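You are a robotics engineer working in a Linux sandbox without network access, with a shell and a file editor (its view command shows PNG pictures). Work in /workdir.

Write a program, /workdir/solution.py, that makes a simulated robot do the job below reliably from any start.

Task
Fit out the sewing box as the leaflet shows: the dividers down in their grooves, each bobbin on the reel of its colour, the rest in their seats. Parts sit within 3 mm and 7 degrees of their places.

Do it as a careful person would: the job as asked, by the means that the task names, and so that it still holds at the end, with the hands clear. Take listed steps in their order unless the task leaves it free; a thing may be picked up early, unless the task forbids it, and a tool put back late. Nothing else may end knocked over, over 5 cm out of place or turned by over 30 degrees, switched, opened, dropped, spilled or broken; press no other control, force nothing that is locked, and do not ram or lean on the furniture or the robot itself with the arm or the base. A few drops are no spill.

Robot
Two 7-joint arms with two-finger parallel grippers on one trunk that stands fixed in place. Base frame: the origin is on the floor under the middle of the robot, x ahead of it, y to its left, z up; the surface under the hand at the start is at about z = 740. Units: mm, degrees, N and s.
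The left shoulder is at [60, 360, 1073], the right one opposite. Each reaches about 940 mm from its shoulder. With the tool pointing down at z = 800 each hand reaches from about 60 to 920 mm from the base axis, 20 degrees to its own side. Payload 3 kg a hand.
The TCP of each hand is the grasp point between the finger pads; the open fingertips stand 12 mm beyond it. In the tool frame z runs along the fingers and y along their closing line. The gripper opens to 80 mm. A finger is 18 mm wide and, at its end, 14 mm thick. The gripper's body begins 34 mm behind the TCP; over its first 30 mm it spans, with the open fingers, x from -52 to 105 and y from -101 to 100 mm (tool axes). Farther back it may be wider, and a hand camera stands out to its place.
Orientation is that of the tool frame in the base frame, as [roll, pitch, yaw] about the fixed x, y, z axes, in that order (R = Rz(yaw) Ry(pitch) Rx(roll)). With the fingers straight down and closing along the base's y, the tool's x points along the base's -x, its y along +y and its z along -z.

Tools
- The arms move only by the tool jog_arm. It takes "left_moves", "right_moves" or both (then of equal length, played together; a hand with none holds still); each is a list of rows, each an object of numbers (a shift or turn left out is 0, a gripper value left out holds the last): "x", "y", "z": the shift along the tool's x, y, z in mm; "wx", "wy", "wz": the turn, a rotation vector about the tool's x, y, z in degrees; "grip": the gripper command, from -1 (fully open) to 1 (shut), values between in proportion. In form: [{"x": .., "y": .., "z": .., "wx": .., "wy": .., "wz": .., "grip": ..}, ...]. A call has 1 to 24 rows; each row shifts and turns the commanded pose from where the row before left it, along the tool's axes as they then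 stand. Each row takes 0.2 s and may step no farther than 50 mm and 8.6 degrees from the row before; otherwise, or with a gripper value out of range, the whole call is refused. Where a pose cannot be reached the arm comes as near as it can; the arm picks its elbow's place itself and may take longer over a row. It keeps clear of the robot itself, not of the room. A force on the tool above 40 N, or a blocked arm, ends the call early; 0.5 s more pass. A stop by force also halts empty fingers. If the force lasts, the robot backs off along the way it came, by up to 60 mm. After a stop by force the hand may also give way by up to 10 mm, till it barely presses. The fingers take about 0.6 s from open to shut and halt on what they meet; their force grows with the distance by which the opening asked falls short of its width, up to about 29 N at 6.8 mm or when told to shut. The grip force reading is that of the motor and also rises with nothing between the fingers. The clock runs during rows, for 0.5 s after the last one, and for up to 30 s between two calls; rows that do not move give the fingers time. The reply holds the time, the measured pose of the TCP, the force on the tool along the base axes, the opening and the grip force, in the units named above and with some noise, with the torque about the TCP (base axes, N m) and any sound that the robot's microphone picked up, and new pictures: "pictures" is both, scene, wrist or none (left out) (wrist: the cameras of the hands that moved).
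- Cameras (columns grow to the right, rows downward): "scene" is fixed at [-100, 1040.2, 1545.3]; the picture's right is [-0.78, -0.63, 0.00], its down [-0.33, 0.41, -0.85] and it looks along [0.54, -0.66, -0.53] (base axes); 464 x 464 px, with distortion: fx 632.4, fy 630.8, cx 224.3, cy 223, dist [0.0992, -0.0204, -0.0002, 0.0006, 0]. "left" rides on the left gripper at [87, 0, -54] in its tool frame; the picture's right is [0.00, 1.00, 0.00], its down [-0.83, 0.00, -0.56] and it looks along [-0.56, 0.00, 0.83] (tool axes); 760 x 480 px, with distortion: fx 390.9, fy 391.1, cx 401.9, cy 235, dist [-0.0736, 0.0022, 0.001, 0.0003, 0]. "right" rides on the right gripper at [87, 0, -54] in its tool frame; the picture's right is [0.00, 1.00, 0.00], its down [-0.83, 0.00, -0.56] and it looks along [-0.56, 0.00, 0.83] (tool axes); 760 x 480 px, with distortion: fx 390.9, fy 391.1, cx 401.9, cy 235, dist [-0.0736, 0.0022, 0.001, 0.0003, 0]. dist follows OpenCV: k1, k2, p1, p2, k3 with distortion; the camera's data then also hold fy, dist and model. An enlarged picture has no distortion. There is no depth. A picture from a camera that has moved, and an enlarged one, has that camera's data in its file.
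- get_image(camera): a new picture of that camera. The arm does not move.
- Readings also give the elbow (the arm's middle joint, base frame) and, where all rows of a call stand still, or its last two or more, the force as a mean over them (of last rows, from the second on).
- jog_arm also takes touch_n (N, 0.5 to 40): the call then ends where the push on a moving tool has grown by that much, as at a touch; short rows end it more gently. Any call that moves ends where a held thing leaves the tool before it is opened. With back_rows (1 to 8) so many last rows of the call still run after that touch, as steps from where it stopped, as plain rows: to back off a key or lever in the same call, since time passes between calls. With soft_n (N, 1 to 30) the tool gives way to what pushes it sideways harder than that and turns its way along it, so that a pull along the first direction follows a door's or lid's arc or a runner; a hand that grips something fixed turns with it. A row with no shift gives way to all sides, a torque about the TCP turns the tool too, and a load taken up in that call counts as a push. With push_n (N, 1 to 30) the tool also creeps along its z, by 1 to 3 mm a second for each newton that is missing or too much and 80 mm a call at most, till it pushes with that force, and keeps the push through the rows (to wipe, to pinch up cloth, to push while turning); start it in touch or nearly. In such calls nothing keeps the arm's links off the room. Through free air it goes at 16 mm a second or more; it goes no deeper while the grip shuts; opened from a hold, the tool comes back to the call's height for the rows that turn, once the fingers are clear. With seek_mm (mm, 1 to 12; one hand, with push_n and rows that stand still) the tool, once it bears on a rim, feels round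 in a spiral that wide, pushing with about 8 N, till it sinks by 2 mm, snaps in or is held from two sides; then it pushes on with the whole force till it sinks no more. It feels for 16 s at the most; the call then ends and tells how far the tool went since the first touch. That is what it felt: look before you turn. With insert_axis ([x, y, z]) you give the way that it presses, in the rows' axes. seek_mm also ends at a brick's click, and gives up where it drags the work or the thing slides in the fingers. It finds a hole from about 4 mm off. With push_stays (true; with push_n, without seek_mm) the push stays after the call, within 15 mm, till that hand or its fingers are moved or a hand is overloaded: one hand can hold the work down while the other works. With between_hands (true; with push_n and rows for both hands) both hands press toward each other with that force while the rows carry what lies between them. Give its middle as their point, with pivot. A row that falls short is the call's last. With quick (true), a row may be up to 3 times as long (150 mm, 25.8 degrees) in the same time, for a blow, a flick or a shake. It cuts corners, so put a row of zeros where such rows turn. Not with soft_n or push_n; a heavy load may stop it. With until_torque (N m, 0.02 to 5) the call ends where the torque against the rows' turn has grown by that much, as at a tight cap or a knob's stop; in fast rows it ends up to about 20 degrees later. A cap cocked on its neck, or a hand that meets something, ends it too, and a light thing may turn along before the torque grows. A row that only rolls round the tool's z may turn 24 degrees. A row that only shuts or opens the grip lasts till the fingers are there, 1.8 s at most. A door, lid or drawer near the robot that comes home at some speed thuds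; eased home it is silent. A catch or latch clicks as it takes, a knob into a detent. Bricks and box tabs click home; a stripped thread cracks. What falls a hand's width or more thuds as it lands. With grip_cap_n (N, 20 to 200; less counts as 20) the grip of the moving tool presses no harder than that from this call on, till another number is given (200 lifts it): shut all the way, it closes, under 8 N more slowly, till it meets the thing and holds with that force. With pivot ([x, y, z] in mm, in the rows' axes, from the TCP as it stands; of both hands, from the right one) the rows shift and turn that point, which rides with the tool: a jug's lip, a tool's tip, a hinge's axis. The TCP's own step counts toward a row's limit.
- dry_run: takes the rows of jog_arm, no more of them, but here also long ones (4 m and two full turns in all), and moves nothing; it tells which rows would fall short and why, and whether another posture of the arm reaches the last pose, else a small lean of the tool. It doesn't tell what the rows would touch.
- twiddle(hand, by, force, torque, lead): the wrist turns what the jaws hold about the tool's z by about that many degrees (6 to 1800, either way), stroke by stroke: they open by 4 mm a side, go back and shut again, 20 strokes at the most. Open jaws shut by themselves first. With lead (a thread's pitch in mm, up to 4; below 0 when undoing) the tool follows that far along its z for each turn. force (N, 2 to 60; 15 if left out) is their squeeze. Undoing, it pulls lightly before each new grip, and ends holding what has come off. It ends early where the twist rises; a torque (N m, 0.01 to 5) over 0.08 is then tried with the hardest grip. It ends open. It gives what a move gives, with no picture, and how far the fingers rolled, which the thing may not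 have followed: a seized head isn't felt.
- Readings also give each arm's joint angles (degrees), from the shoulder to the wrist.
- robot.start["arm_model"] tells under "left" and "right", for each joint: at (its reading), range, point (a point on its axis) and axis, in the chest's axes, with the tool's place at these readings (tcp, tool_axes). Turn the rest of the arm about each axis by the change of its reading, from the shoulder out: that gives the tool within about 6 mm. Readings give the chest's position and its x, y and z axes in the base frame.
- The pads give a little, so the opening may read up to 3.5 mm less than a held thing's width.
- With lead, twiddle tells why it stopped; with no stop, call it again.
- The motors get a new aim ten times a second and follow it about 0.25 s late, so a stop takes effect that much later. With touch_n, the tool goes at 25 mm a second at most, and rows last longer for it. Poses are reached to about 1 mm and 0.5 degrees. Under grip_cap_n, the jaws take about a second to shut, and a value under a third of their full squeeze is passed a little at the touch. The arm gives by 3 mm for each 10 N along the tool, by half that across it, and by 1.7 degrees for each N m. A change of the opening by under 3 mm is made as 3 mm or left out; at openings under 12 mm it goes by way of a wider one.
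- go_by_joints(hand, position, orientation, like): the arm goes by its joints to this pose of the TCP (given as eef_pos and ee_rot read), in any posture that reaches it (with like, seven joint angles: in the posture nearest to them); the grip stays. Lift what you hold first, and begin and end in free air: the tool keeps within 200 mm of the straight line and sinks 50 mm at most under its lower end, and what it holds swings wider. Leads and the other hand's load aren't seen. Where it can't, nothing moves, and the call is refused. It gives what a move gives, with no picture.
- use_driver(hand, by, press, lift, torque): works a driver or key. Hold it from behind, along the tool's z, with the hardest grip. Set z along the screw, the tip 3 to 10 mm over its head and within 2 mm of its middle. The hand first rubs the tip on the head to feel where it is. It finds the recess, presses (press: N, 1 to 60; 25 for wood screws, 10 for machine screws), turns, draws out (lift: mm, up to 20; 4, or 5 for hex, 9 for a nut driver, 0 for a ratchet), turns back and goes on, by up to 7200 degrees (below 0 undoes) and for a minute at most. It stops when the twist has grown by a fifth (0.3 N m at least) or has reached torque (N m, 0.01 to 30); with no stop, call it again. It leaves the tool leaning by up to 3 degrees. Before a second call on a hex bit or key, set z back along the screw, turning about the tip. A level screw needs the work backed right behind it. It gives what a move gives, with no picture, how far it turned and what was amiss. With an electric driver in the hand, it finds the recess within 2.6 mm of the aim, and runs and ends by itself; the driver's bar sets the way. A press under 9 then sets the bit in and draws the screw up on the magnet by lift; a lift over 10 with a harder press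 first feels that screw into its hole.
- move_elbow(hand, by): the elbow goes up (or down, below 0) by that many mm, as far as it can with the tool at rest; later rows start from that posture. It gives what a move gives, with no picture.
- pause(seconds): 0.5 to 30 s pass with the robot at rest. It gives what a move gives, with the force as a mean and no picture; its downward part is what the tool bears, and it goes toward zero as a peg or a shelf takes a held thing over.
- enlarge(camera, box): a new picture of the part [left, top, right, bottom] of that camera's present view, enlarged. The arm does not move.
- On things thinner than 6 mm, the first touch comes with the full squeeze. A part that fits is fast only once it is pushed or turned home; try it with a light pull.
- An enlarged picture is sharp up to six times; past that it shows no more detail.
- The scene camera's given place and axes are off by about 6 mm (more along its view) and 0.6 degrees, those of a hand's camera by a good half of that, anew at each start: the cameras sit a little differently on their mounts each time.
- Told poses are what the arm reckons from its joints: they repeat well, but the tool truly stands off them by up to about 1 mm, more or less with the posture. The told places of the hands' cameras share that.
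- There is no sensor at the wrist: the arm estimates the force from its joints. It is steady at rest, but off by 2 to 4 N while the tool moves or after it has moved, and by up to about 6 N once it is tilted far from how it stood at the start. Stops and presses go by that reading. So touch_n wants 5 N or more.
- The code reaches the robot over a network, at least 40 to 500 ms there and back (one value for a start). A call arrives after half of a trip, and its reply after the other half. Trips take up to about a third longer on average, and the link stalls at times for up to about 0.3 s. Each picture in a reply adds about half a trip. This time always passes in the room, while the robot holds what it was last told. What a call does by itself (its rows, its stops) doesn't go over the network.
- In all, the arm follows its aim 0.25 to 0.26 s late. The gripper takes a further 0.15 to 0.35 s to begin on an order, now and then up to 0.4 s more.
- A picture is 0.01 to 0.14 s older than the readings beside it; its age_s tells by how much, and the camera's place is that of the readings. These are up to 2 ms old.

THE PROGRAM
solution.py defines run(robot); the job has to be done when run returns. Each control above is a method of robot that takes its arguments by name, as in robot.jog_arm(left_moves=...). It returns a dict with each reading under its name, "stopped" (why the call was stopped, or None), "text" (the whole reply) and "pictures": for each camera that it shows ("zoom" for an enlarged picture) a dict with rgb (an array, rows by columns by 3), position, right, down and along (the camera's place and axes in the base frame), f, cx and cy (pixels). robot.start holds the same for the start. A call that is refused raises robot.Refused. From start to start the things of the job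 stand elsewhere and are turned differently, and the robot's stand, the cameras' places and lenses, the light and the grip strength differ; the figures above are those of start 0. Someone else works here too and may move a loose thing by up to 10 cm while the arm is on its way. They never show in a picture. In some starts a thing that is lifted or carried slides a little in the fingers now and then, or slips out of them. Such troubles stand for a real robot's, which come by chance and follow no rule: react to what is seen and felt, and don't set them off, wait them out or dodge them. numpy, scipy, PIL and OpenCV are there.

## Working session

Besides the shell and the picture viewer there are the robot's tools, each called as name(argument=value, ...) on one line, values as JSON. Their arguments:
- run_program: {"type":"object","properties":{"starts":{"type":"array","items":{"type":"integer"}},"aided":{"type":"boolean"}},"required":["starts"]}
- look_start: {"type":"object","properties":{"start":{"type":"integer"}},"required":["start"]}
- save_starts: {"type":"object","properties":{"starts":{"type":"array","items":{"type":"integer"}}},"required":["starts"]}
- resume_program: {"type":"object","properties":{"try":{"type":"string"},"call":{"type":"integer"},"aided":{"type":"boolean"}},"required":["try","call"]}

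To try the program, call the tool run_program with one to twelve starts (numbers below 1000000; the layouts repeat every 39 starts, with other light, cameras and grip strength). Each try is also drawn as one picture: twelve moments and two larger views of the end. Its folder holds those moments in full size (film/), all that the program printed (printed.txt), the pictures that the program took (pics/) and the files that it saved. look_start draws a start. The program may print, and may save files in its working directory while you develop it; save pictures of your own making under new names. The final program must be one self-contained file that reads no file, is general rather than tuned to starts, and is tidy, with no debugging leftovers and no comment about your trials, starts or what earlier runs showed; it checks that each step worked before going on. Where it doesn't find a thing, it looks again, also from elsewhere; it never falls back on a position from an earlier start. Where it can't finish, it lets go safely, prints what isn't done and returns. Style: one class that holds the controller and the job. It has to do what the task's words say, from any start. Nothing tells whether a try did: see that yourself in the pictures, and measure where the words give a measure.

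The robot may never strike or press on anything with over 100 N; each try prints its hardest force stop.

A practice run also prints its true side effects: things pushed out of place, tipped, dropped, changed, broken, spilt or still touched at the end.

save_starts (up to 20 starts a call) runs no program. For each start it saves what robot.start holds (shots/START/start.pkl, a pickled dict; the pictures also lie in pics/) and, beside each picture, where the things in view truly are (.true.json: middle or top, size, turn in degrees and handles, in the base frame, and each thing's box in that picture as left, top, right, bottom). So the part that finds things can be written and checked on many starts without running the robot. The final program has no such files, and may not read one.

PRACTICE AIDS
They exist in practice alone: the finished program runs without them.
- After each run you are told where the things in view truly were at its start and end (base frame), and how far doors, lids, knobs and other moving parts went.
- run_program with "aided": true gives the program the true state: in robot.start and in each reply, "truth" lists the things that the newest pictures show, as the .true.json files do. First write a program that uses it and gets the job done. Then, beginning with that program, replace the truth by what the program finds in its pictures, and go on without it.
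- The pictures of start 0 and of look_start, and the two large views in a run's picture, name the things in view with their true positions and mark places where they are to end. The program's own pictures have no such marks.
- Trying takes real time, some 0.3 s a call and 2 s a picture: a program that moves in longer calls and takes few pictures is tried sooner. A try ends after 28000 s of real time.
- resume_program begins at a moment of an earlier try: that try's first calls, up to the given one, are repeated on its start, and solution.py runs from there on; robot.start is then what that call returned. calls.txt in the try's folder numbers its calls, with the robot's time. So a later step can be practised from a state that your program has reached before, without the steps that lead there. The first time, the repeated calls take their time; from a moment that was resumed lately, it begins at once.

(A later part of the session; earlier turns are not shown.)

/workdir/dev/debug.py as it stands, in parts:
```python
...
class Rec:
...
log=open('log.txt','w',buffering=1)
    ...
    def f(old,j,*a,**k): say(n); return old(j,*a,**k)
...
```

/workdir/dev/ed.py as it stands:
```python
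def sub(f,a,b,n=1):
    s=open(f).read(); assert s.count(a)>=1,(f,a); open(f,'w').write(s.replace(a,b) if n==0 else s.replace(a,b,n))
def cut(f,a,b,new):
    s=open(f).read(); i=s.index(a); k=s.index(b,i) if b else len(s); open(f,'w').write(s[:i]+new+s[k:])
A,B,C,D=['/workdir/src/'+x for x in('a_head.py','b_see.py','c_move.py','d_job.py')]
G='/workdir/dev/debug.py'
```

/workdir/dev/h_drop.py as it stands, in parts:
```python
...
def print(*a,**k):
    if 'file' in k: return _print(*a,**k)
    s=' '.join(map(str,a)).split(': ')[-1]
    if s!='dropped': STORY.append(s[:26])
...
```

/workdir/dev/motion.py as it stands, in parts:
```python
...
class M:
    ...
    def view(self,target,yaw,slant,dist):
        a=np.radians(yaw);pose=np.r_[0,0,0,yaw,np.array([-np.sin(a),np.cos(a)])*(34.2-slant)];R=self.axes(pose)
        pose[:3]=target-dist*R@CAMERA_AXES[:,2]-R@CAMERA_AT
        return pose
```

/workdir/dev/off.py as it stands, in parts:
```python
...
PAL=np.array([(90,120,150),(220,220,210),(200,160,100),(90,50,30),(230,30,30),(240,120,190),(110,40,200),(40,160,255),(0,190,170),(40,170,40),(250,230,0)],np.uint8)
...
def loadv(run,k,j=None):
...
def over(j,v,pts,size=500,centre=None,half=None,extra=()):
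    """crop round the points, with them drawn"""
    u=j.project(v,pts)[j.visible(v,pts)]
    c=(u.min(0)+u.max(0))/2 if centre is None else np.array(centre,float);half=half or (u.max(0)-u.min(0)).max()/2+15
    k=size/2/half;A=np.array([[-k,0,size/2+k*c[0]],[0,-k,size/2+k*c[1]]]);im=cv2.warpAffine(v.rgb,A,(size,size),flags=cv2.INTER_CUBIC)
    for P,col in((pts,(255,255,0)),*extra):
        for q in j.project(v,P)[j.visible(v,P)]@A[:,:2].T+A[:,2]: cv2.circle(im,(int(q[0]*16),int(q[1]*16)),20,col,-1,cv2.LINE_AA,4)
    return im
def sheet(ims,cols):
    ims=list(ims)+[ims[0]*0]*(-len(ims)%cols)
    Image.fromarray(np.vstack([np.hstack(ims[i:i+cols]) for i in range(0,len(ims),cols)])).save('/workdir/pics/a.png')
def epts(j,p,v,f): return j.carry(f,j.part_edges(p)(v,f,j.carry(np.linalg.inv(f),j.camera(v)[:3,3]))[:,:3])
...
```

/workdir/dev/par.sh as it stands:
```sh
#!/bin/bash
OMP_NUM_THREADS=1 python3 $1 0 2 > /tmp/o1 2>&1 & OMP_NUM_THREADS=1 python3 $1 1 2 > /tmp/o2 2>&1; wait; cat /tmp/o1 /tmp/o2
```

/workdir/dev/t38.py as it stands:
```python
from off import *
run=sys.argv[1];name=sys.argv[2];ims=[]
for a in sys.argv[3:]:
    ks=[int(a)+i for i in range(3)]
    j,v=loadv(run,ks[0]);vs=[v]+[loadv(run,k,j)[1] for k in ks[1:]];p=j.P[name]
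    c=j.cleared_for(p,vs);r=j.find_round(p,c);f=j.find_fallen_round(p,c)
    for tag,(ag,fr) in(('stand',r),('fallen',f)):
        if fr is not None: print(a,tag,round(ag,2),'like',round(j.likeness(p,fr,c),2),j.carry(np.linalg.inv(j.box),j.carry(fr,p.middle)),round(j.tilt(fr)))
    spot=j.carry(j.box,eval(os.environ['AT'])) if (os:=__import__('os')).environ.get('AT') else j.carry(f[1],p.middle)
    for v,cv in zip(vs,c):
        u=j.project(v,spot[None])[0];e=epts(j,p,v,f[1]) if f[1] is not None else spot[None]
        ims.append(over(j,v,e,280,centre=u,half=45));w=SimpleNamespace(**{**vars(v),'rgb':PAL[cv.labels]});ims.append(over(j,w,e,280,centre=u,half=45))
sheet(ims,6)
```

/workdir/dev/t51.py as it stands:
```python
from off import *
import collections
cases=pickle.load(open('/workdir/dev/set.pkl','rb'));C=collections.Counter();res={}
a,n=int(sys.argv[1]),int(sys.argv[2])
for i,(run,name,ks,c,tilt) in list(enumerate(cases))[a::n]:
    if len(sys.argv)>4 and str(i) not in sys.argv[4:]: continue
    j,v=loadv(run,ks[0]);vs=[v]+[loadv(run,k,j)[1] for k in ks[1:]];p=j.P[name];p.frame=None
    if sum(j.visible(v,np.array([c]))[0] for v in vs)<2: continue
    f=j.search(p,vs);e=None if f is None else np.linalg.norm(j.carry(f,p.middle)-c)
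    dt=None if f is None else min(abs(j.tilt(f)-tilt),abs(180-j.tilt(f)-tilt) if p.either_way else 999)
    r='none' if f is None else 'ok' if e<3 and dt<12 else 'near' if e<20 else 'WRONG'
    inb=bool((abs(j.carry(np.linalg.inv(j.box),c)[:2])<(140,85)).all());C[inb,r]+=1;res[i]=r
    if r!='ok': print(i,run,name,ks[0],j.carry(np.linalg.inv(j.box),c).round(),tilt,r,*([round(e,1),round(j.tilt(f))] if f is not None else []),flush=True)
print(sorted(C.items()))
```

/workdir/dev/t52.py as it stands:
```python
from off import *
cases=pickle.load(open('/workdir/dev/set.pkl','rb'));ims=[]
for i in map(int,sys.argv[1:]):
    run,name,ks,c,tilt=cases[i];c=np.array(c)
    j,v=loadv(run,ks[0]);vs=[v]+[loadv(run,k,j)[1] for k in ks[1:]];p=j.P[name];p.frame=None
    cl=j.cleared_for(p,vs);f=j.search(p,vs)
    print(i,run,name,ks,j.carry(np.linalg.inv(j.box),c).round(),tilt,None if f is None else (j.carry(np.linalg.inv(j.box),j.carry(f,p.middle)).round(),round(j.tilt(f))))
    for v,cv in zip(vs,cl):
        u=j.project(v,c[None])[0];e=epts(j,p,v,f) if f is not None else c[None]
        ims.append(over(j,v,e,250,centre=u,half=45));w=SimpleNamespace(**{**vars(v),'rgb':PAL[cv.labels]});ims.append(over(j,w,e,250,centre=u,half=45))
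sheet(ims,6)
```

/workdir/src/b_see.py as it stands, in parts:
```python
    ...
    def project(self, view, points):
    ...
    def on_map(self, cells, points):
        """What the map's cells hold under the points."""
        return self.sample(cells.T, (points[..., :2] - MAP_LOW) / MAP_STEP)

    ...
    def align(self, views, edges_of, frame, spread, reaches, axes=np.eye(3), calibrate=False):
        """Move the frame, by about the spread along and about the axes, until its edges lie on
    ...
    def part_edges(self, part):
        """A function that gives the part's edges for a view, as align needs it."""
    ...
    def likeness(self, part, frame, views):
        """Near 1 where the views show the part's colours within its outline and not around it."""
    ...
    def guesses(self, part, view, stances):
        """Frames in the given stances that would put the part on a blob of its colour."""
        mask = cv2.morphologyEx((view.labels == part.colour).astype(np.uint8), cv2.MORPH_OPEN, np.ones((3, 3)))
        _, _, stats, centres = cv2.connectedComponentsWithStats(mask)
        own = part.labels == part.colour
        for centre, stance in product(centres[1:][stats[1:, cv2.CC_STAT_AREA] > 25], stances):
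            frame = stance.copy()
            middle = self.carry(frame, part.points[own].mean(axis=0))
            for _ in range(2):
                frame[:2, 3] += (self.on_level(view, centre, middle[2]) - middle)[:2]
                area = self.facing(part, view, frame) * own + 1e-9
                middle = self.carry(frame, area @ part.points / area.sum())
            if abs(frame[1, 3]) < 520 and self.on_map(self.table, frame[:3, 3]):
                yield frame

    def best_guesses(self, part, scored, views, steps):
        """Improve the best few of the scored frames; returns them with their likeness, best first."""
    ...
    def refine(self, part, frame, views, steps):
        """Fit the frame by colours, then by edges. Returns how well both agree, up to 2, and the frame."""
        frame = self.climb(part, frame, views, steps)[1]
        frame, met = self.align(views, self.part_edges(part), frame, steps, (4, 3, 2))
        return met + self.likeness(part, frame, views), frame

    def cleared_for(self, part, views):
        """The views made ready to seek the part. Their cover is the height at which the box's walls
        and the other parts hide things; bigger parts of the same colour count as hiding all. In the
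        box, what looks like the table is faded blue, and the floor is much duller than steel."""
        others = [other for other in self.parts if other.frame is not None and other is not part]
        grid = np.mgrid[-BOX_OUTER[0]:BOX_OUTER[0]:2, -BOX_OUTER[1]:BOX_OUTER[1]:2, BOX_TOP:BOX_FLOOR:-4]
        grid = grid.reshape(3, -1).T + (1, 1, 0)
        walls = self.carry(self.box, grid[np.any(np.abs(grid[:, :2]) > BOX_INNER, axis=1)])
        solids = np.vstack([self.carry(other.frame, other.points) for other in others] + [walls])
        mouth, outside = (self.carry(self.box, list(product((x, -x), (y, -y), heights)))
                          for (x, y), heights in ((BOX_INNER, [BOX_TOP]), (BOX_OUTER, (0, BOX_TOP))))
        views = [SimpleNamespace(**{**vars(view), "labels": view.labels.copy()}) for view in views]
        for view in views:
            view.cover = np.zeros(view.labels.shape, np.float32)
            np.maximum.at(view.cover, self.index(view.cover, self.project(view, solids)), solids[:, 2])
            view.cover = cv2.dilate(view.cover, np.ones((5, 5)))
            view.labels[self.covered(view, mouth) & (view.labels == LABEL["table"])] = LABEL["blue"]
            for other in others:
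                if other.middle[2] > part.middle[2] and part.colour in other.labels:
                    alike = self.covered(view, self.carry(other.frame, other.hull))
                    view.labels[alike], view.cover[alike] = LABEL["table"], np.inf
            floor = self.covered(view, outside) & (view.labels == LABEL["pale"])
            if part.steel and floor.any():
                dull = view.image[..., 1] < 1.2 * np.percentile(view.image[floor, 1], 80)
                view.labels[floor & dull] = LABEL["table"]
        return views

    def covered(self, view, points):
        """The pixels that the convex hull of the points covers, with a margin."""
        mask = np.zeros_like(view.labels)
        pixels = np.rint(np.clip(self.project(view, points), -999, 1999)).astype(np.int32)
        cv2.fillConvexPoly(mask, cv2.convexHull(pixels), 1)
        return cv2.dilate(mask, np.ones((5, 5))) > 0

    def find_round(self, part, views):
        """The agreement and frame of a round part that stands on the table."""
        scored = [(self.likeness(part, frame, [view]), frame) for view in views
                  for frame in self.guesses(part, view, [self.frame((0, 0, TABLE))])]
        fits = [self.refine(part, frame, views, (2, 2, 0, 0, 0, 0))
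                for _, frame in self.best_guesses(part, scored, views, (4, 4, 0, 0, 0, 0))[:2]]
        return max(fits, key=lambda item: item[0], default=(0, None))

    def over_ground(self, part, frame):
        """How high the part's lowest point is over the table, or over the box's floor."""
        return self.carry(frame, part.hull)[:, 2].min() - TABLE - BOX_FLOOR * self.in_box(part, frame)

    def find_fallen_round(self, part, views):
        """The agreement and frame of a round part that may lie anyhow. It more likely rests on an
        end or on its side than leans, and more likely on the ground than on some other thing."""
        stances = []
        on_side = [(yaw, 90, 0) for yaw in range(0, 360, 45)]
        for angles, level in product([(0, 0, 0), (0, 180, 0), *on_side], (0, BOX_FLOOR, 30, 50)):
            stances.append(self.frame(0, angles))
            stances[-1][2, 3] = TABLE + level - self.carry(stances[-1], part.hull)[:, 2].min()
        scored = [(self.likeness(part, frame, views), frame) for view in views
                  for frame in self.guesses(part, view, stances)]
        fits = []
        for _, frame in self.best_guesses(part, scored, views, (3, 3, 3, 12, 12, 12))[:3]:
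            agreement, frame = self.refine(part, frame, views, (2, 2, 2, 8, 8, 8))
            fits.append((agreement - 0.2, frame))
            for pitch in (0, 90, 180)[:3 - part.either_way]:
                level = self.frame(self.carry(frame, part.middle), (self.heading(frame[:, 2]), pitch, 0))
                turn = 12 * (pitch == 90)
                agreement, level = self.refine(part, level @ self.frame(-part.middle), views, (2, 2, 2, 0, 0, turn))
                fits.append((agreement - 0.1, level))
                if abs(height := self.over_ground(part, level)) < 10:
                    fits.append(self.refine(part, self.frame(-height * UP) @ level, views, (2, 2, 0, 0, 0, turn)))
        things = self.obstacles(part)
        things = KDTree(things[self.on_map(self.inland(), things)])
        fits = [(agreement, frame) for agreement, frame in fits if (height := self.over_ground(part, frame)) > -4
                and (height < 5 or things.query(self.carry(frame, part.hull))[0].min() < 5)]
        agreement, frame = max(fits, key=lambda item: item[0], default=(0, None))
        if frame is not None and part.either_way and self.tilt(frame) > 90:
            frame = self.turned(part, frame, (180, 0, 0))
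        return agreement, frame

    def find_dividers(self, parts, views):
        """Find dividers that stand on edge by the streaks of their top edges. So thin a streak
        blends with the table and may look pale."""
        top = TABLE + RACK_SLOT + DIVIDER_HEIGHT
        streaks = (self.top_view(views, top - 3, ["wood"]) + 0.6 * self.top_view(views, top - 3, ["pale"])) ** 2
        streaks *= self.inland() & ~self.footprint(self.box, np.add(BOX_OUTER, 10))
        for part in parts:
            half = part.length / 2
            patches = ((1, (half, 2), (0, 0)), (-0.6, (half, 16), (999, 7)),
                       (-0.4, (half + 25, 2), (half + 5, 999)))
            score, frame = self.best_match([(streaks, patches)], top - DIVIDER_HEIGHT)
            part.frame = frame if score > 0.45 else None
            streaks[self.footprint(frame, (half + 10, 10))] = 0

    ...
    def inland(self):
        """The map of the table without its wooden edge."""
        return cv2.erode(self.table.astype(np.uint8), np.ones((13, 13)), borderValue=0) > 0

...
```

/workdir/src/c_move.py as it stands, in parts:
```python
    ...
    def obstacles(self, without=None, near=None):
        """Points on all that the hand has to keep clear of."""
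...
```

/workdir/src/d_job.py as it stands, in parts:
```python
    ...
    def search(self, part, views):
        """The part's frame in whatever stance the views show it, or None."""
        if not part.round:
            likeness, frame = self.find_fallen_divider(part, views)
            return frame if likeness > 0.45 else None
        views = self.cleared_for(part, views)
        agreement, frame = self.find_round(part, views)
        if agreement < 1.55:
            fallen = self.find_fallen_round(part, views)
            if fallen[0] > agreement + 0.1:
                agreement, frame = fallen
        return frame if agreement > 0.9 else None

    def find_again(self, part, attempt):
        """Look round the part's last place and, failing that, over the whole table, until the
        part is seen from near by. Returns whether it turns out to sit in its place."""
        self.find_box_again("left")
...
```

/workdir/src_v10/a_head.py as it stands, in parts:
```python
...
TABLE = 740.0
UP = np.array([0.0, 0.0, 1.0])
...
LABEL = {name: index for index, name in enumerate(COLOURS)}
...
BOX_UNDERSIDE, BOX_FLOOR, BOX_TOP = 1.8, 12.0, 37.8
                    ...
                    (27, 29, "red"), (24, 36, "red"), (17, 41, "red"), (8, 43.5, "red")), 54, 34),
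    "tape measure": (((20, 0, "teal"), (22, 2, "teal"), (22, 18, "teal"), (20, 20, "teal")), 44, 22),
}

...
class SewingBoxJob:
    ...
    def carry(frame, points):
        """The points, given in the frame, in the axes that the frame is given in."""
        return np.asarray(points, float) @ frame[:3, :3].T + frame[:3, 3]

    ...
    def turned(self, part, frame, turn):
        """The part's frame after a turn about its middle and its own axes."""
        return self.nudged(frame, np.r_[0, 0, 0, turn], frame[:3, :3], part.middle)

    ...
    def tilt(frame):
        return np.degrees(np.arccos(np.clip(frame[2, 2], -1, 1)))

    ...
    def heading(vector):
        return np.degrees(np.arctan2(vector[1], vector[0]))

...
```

View /workdir/pics/a.png

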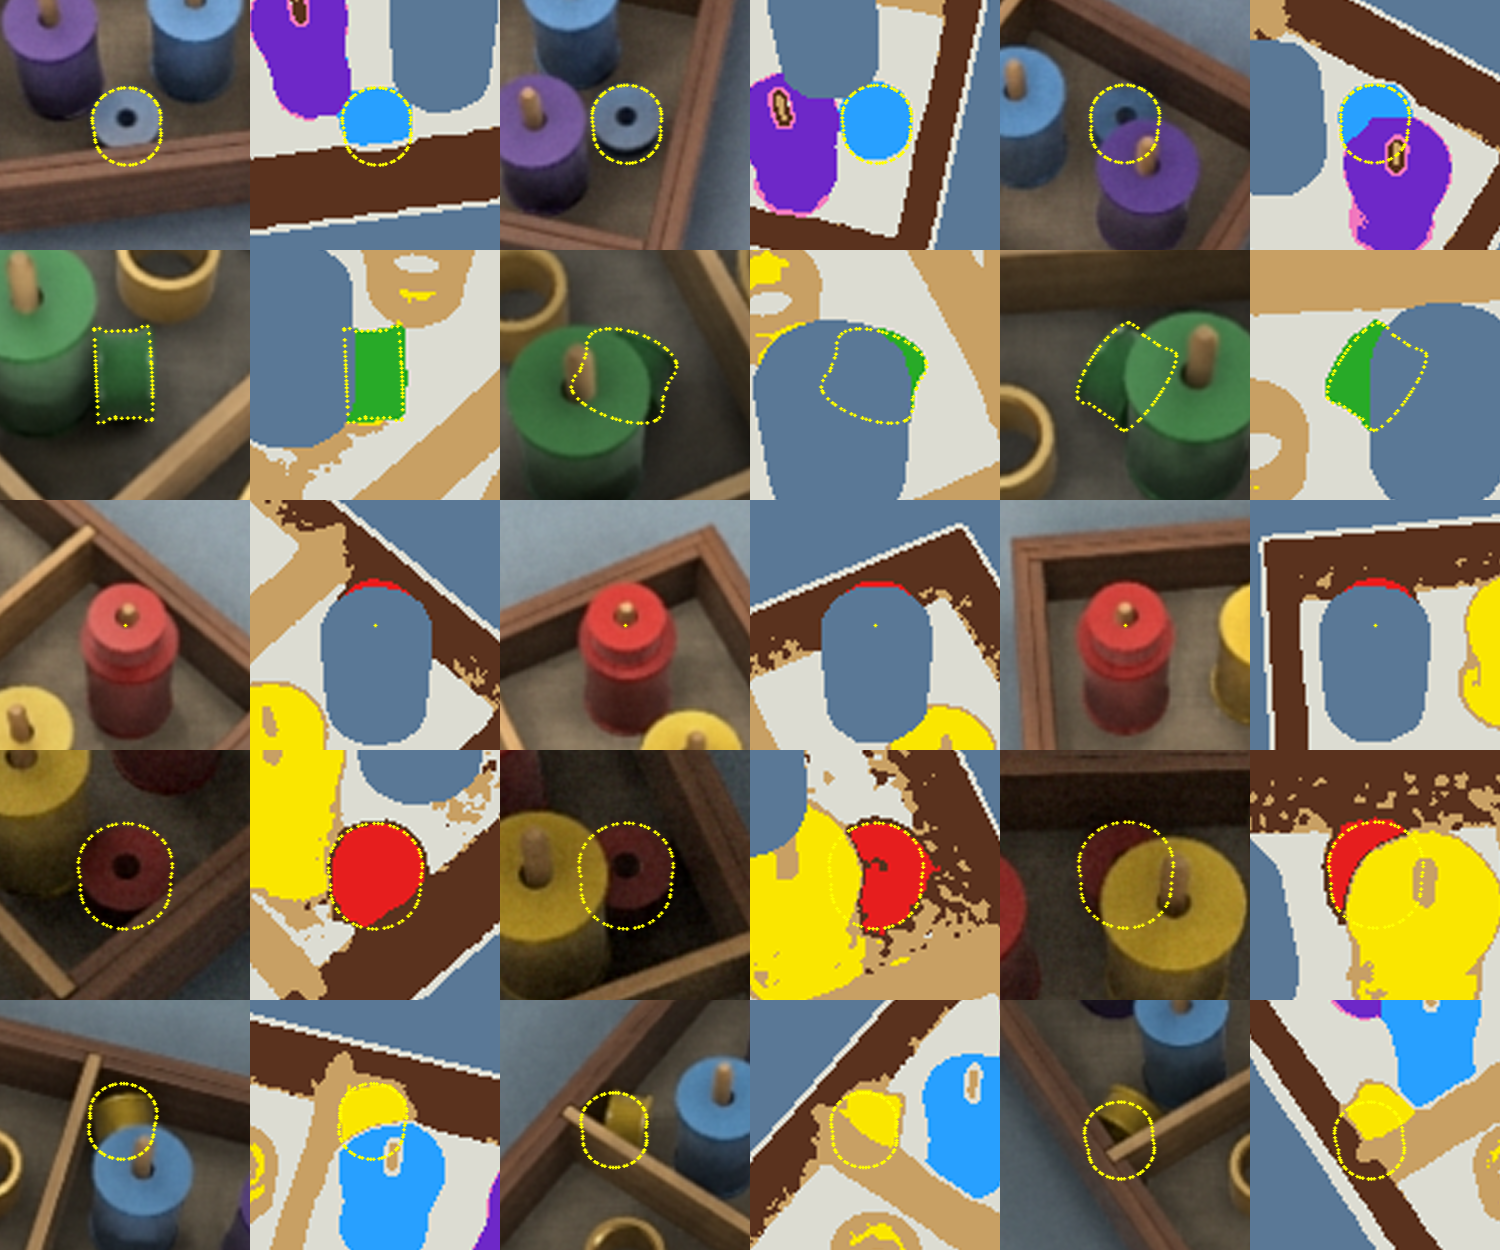

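```bash
cd /workdir/dev; time ./par.sh t51.py
```

```text
12 035_start19 tape measure 387 [-54. 138.  10.] 0 near 0.3 175
16 035_start19 tape measure 427 [-53. 136.  10.] 0 near 1.2 175
38 035_start31 yellow bobbin 179 [58. 67. 22.] 90 near 5.5 0
82 037_start456 red bobbin 141 [-109.   40.   58.] 0 none
124 041_start36 red bobbin 143 [-8. 19. 18.] 0 near 14.5 0
[((False, 'near'), 2), ((False, 'ok'), 62), ((True, 'near'), 2), ((True, 'none'), 1), ((True, 'ok'), 41)]
9 035_start19 tape measure 352 [-93. 131.  10.] 180 near 1.6 4
[((False, 'near'), 1), ((False, 'ok'), 63), ((True, 'ok'), 42)]
real	6m27.736s
user	12m36.126s
sys	0m2.330s
```

```bash
cd /workdir/dev; python3 t52.py 124 12 9 38
```

```text
124 041_start36 red bobbin [143, 144, 145] [-8. 19. 18.] 0 (array([-1., 22.,  6.]), 0)
12 035_start19 tape measure [387, 388, 389] [-54. 138.  10.] 0 (array([-54., 138.,  10.]), 175)
9 035_start19 tape measure [352, 353, 354] [-93. 131.  10.] 180 (array([-92., 131.,   9.]), 4)
38 035_start31 yellow bobbin [179, 180, 181] [58. 67. 22.] 90 (array([57., 71., 18.]), 0)
```

View /workdir/pics/a.png

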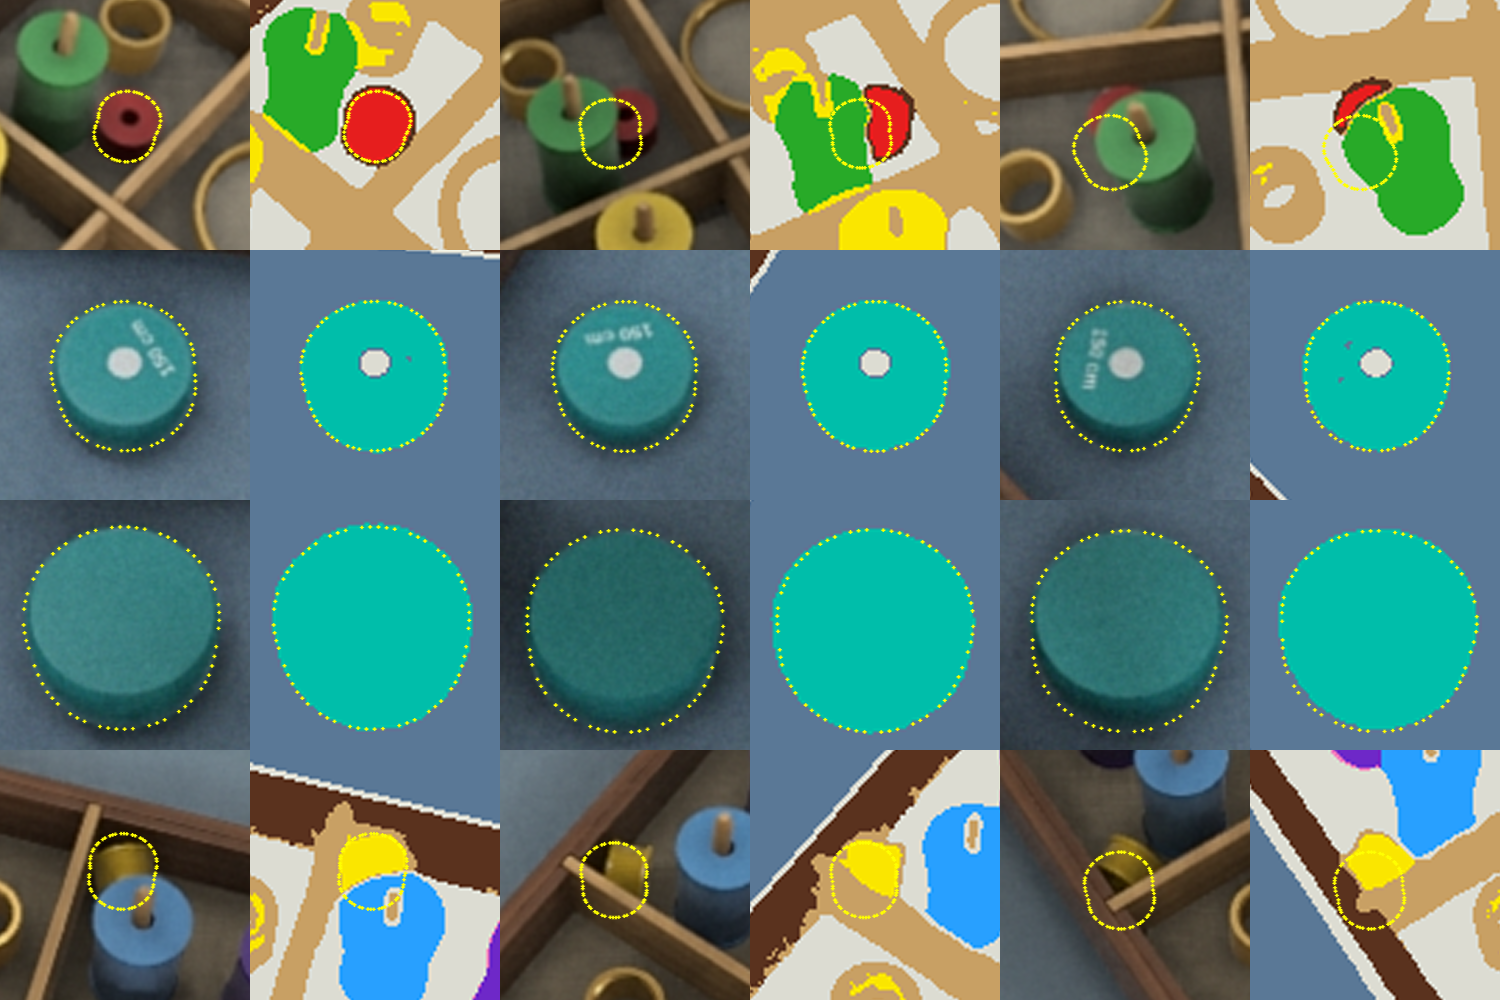

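```bash
cd /workdir; PYTHONPATH=dev python3 - <<'EOF'
from ed import *
sub(A,'''    "tape measure": (((20, 0, "teal"), (22, 2, "teal"), (22, 18, "teal"), (20, 20, "teal")), 44, 22),
''','''    "tape measure": (((20, 0, "teal"), (22, 2, "teal"), (22, 18, "teal"), (20, 20, "teal"),
                      (5, 20, "teal"), (4.5, 20, "pale")), 44, 22),
''')
sub(B,'''            if abs(frame[1, 3]) < 520 and self.on_map(self.table, frame[:3, 3]):''',
'''            if abs(frame[1, 3]) < 520 and self.on_map(self.table, middle) and self.over_ground(part, frame) > -1:''')
cut(B,'    def find_fallen_round(self','    def find_dividers(self','''    def doubt(self, part, frame, things):
        """How unlikely a round part is at the frame. Something has to bear it, most likely the
        ground, and none of the points on other things can lie within it."""
        height = self.over_ground(part, frame)
        x, y, z = (self.carry(np.linalg.inv(frame), things) - part.middle).T
        gap = np.maximum(np.hypot(x, y) - part.width / 2, np.abs(z) - part.middle[2]).min()
        return 2 if height < -4 or min(height, gap) > 5 else 0.1 * (abs(height) > 1) + 0.3 * (gap < -2)

    def find_fallen_round(self, part, views):
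        """The agreement and frame of a round part that may lie anyhow and on anything. It more
        likely rests on an end or on its side than leans."""
        stances = []
        on_side = [(yaw, 90, 0) for yaw in range(0, 360, 45)]
        for angles, level in product([(0, 0, 0), (0, 180, 0), *on_side], (0, BOX_FLOOR, 30, 50)):
            stances.append(self.frame(0, angles))
            stances[-1][2, 3] = TABLE + level - self.carry(stances[-1], part.hull)[:, 2].min()
        scored = [(self.likeness(part, frame, views), frame) for view in views
                  for frame in self.guesses(part, view, stances)]
        fits = []
        for _, frame in self.best_guesses(part, scored, views, (3, 3, 3, 12, 12, 12))[:3]:
            agreement, frame = self.refine(part, frame, views, (2, 2, 2, 8, 8, 8))
            fits.append((agreement - 0.15, frame))
            for pitch in (0, 90, 180)[:3 - part.either_way]:
                level = self.frame(self.carry(frame, part.middle), (self.heading(frame[:, 2]), pitch, 0))
                turn = 12 * (pitch == 90)
                fits.append(self.refine(part, level @ self.frame(-part.middle), views, (2, 2, 2, 0, 0, turn)))
                if abs(height := self.over_ground(part, fits[-1][1])) < 10:
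                    grounded = self.frame(-height * UP) @ fits[-1][1]
                    fits.append(self.refine(part, grounded, views, (2, 2, 0, 0, 0, turn)))
        things = self.obstacles(part)
        things = things[self.on_map(self.inland(), things)]
        return max(((agreement - self.doubt(part, frame, things), frame) for agreement, frame in fits),
                   key=lambda item: item[0], default=(0, None))

''')
sub(D,'''                agreement, frame = fallen
        return frame if agreement > 0.9 else None
''','''                agreement, frame = fallen
        if agreement < 0.9:
            return None
        return max((frame, self.turned(part, frame, (180, 0, 0))),
                   key=lambda frame: frame[2, 2] if part.either_way else self.likeness(part, frame, views))
''')
sub(D,'''        if agreement < 1.55:
            fallen = self.find_fallen_round(part, views)
            if fallen[0] > agreement + 0.1:''','''        if agreement < 1.55:
            fallen = self.find_fallen_round(part, views)
            if fallen[0] > agreement + 0.1:''')
EOF
cd dev;  python3 t51.py 0 1 x 148 212 216 82 124 8 9 10 11 12 13 14 15 16 38 39 40 41;  AT="(67,-58,24)" python3 t38.py 042_start11 thimble 377 380
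```

```text
38 035_start31 yellow bobbin 179 [58. 67. 22.] 90 near 5.5 0
40 035_start31 yellow bobbin 247 [58. 66. 22.] 90 near 5.8 0
82 037_start456 red bobbin 141 [-109.   40.   58.] 0 none
[((False, 'ok'), 9), ((True, 'near'), 2), ((True, 'none'), 1), ((True, 'ok'), 6)]
377 stand 0.64 like 0.33 [ 329.16 -211.95   11.6 ] 0
377 fallen 1.53 like 0.67 [ 66.32 -59.34  23.03] 0
380 stand 0.55 like 0.31 [ 115.29 -241.87   11.6 ] 0
380 fallen 0.96 like 0.56 [291.82 -95.24  11.6 ] 180
```

```bash
cd /workdir/dev; cat > t53.py <<'EOF'
from off import *
import re,os
ims=[]
def show(j,v,spot):
    cv=cv2.GaussianBlur(v.image,(0,0),1.0);L=np.log(cv+4);t=L[...,2]-L[...,0]
    m=j.covered(v,j.carry(j.box,list(product((131,-131),(76,-76),[BOX_TOP]))))&(v.labels==LABEL['pale'])
    med=np.median(t[m]);u=j.project(v,spot[None])[0]
    g=np.clip((t-med)*600+100,0,255).astype(np.uint8);b=np.clip((L[...,1]-np.median(L[...,1][m]))*150+100,0,255).astype(np.uint8)
    for im in(v.rgb,np.dstack([g]*3),np.dstack([b]*3)):
        ims.append(over(j,SimpleNamespace(**{**vars(v),'rgb':im}),spot[None],170,centre=u,half=60))
for k in(377,380,381):
    j,v=loadv('042_start11',k);show(j,v,j.carry(j.box,(67,-58,30)))
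for d in sorted(glob.glob('/workdir/runs/038_*'))[:12]:
    ks=sorted(int(f[-7:-4]) for f in glob.glob(d+'/v*.pkl'))
    j,v=loadv(d.split('/')[-1],ks[-2]);show(j,v,j.carry(j.box,(88,-39,30)))
sheet(ims,9)
EOF
python3 t53.py
```

```text
(no output)
```

View /workdir/pics/a.png

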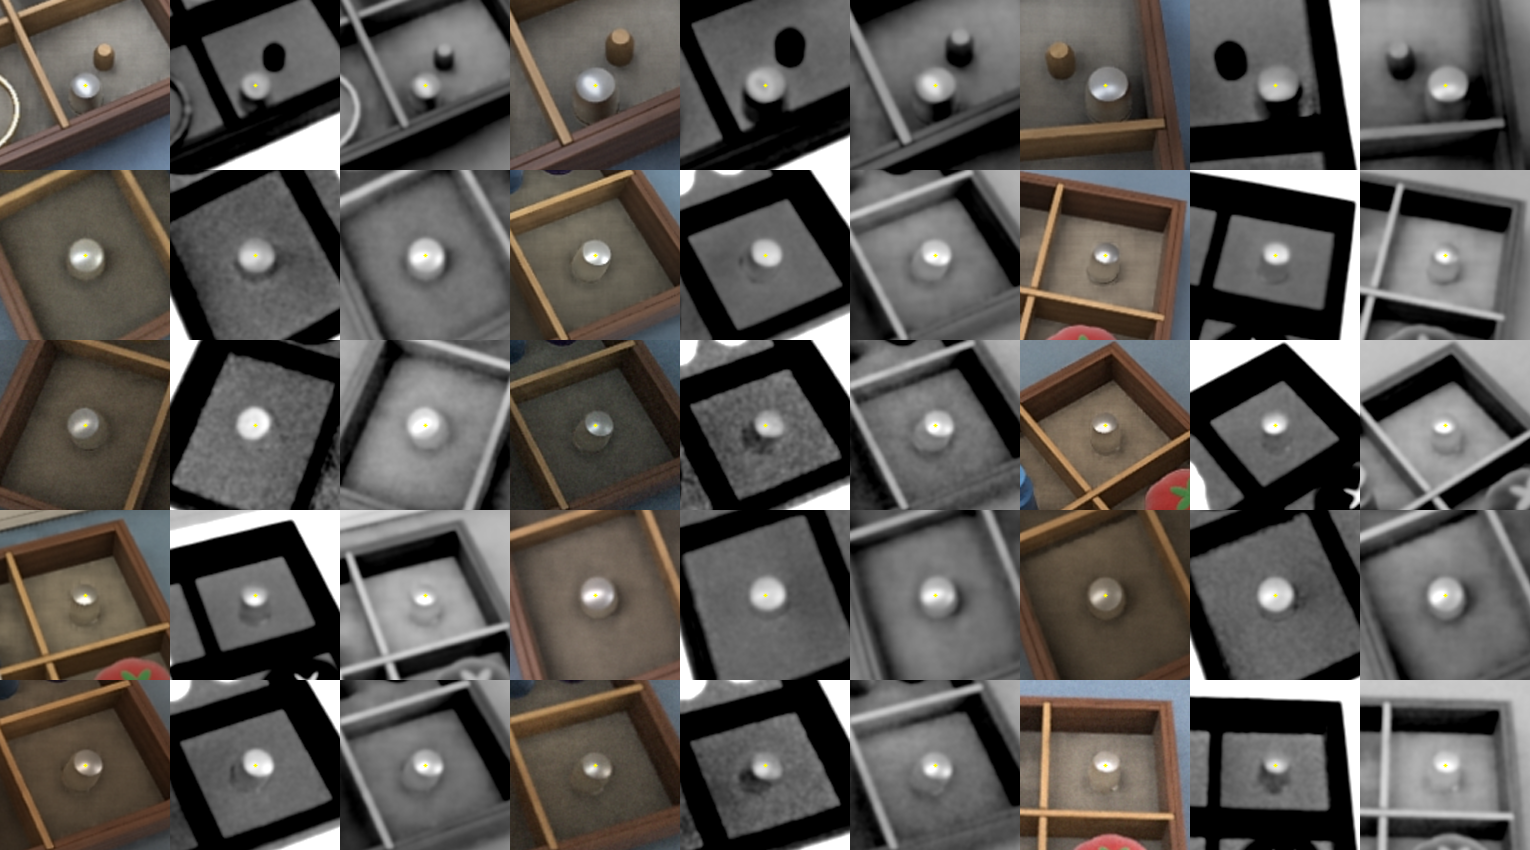

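```bash
cd /workdir; PYTHONPATH=dev python3 - <<'EOF'
from ed import *
sub(B,'''            floor = self.covered(view, outside) & (view.labels == LABEL["pale"])
            if part.steel and floor.any():
                dull = view.image[..., 1] < 1.2 * np.percentile(view.image[floor, 1], 80)
                view.labels[floor & dull] = LABEL["table"]
''','''            if part.steel:
                floor = self.covered(view, outside) & (view.labels == LABEL["pale"])
                sheen = cv2.GaussianBlur(np.log(view.image + 4) @ (-0.75, 0, 1), (0, 0), 1)
                around, weight = (cv2.blur(image * floor, (81, 81)) for image in (sheen, 1.0))
                view.labels[floor & (sheen * weight < around + 0.1 * weight)] = LABEL["table"]
''')
EOF
cd dev; cat > t54.py <<'EOF'
from off import *
ims=[]
def t(run,ks,at):
    j,v=loadv(run,ks[0]);vs=[v]+[loadv(run,k,j)[1] for k in ks[1:]];p=j.P['thimble'];p.frame=None
    c=j.cleared_for(p,vs);r=j.find_round(p,c);f=j.find_fallen_round(p,c)
    print(run,ks[0],round(r[0],2),round(f[0],2),None if f[1] is None else (j.carry(np.linalg.inv(j.box),j.carry(f[1],p.middle)).round(1),round(j.tilt(f[1]))),flush=True)
    spot=j.carry(j.box,at)
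    for v,cv in zip(vs,c):
        u=j.project(v,spot[None])[0];e=epts(j,p,v,f[1]) if f[1] is not None else spot[None]
        w=SimpleNamespace(**{**vars(v),'rgb':PAL[cv.labels]});ims.append(over(j,w,e,170,centre=u,half=70))
for k in(377,380): t('042_start11',[k,k+1,k+2],(67,-58,30))
for d in sorted(glob.glob('/workdir/runs/038_*'))[:12]:
    L=open(d+'/log.txt').read().split('\n');ks=sorted(int(f[-7:-4]) for f in glob.glob(d+'/v*.pkl'))
    n=[int(l.split()[-1]) for l in L if l.startswith('===== tape')][0]
    ks=[k for k in ks if k>n];t(d.split('/')[-1],ks[3:6] if len(ks)>=6 else ks[-3:],(88,-39,30))
sheet(ims,9)
EOF
python3 t54.py
```

```text
042_start11 377 0.64 1.62 (array([ 66.3, -59.3,  23.1]), 0)
042_start11 380 0.55 1.79 (array([ 66.4, -59.1,  22.9]), 0)
038_start1027 243 0 1.68 (array([ 88.6, -39.1,  23.8]), 0)
038_start1067 275 0 1.7 (array([ 87.8, -38.6,  23.4]), 0)
038_start624 248 0.66 1.21 (array([ 87.5, -39.3,  23.6]), 0)
038_start664 235 0.72 1.69 (array([ 87.8, -39.5,  23.7]), 0)
038_start704 235 0 1.68 (array([ 88.8, -39.8,  23.9]), 0)
038_start744 314 0.48 1.36 (array([ 87.7, -38.5,  23.4]), 0)
038_start784 249 0.26 1.2 (array([ 86.2, -37.6,  24.1]), 0)
038_start825 251 0 1.36 (array([ 87.8, -38. ,  23.5]), 0)
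038_start865 229 0.8 1.64 (array([ 88.2, -38.8,  24. ]), 0)
038_start906 303 0 1.6 (array([ 87.8, -39.3,  24.9]), 0)
038_start946 248 0.62 1.67 (array([ 87.6, -40.4,  23.1]), 0)
038_start986 244 0.57 1.64 (array([ 88.6, -39.3,  23.2]), 0)
```

View /workdir/pics/a.png

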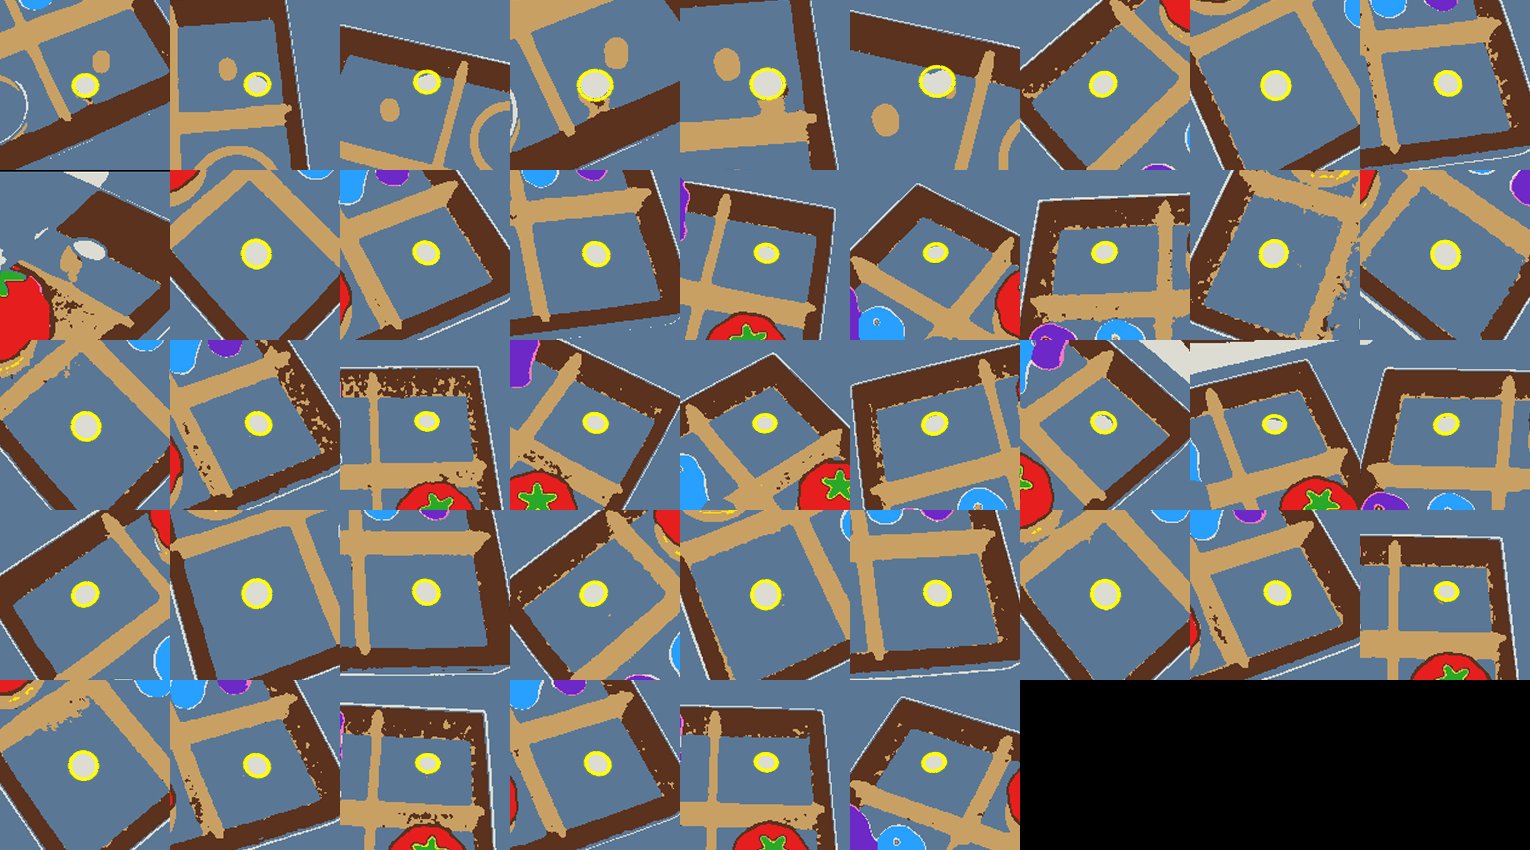

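```bash
cd /workdir/dev; grep -n "DROP thimble" ../runs/03*/log.txt ../runs/04*/log.txt; cat > t55.py <<'EOF'
from off import *
import os
for d in sorted(glob.glob('/workdir/runs/03[5-8]_*')+glob.glob('/workdir/runs/04[1-9]_*')):
    if not os.path.exists(d+'/log.txt'): continue
    views=[];out=[]
    for l in open(d+'/log.txt'):
        if l.startswith('#'):
            k=int(l.split()[0][1:])
            if os.path.exists(f'{d}/v{k:03d}.pkl'): views.append(k)
        elif 'sits thimble' in l and len(out)<4:
            w=l.split();n=int(w[3]);run=d.split('/')[-1]
            j,v=loadv(run,views[-n]);vs=[v]+[loadv(run,k,j)[1] for k in views[len(views)-n+1:]];p=j.P['thimble']
            s=j.box@p.seat;f,met=j.align(vs,j.part_edges(p),s,(1,1,0,0,0,0),(4,2));c=j.cleared_for(p,vs)
            out.append(f'{w[2][0]}{n} {met:.2f} {j.likeness(p,f,vs):.2f}>{j.likeness(p,f,c):.2f}')
    print(d[14:],' | '.join(out),flush=True)
EOF
python3 t55.py
```

```text
../runs/030_start20/log.txt:1462:    DROP thimble 0.33
../runs/031_start21/log.txt:2264:    DROP thimble 0.99
../runs/032_start22/log.txt:270:    DROP thimble 0.66
../runs/035_start32/log.txt:551:    DROP thimble 0.81
../runs/035_start33/log.txt:548:    DROP thimble 0.9
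../runs/042_start11/log.txt:706:    DROP thimble 1
../runs/042_start22/log.txt:776:    DROP thimble 1
../runs/042_start29/log.txt:1153:    DROP thimble 1
035_start19 T1 1.00 0.00>0.95
035_start29 
035_start30 T1 1.00 0.00>0.82
035_start31 
035_start32 T1 1.00 0.00>0.94
035_start33 F3 0.26 -0.18>0.00 | F3 0.29 -0.16>0.00 | F3 0.28 -0.14>0.00
036_start30 T1 0.98 0.00>0.83 | T3 0.86 -0.00>0.98
037_start122 T1 1.00 0.12>0.88 | T3 1.00 0.01>0.98
037_start168 T1 1.00 0.05>0.93 | T3 0.99 0.00>0.92
037_start216 T1 1.00 0.00>0.90 | F3 0.67 0.00>0.88 | T3 0.92 0.00>0.93
037_start256 T1 1.00 -0.00>0.85 | T3 1.00 -0.00>0.96
037_start296 T1 1.00 0.00>0.94 | T3 1.00 -0.00>0.99
037_start336 T1 1.00 -0.00>0.88 | T3 1.00 0.01>0.99
037_start376 T1 0.97 0.00>0.94 | T3 0.78 0.00>0.81
037_start416 T1 1.00 0.10>0.92 | T3 0.93 -0.00>0.87
037_start456 T1 0.85 0.00>0.84 | T3 0.80 0.00>0.94
037_start496 T1 0.83 -0.01>0.78 | F3 0.79 -0.07>0.84 | F3 0.74 -0.07>0.89
037_start543 T1 1.00 0.00>0.89 | T3 0.91 -0.00>0.88
037_start583 T1 1.00 0.00>0.93 | T3 1.00 -0.01>0.97
038_start1027 T1 0.92 0.00>0.90 | T3 1.00 0.00>0.99
038_start1067 T1 1.00 -0.00>0.92 | T3 1.00 0.00>1.00
038_start624 T1 1.00 0.00>0.83 | T3 0.67 0.00>0.87
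038_start664 T1 0.98 0.01>0.99 | T3 0.99 -0.00>0.99
038_start704 T1 1.00 0.00>0.89 | T3 1.00 0.00>0.98
038_start744 T1 1.00 0.11>0.95 | T3 0.75 0.00>0.89
038_start784 T1 1.00 0.03>0.89 | T3 0.69 -0.00>0.78
038_start825 T1 1.00 0.00>0.92 | T3 0.71 0.00>0.95
038_start865 T1 1.00 0.01>0.83 | T3 0.94 0.00>0.99
038_start906 T1 0.98 0.00>0.97 | T3 0.91 0.01>0.98
038_start946 T1 0.97 0.22>0.90 | T3 1.00 0.00>0.95
038_start986 T1 1.00 0.00>0.94 | T3 1.00 -0.00>0.94
041_start3 
041_start36 
042_start1 
042_start11 F3 0.34 -0.17>0.00 | F3 0.28 -0.17>0.00 | F3 0.33 -0.14>0.00 | F3 0.36 -0.16>0.00
042_start22 T1 0.97 0.38>0.86
042_start29 T1 0.92 0.00>0.85
042_start36 
042_start6 
```

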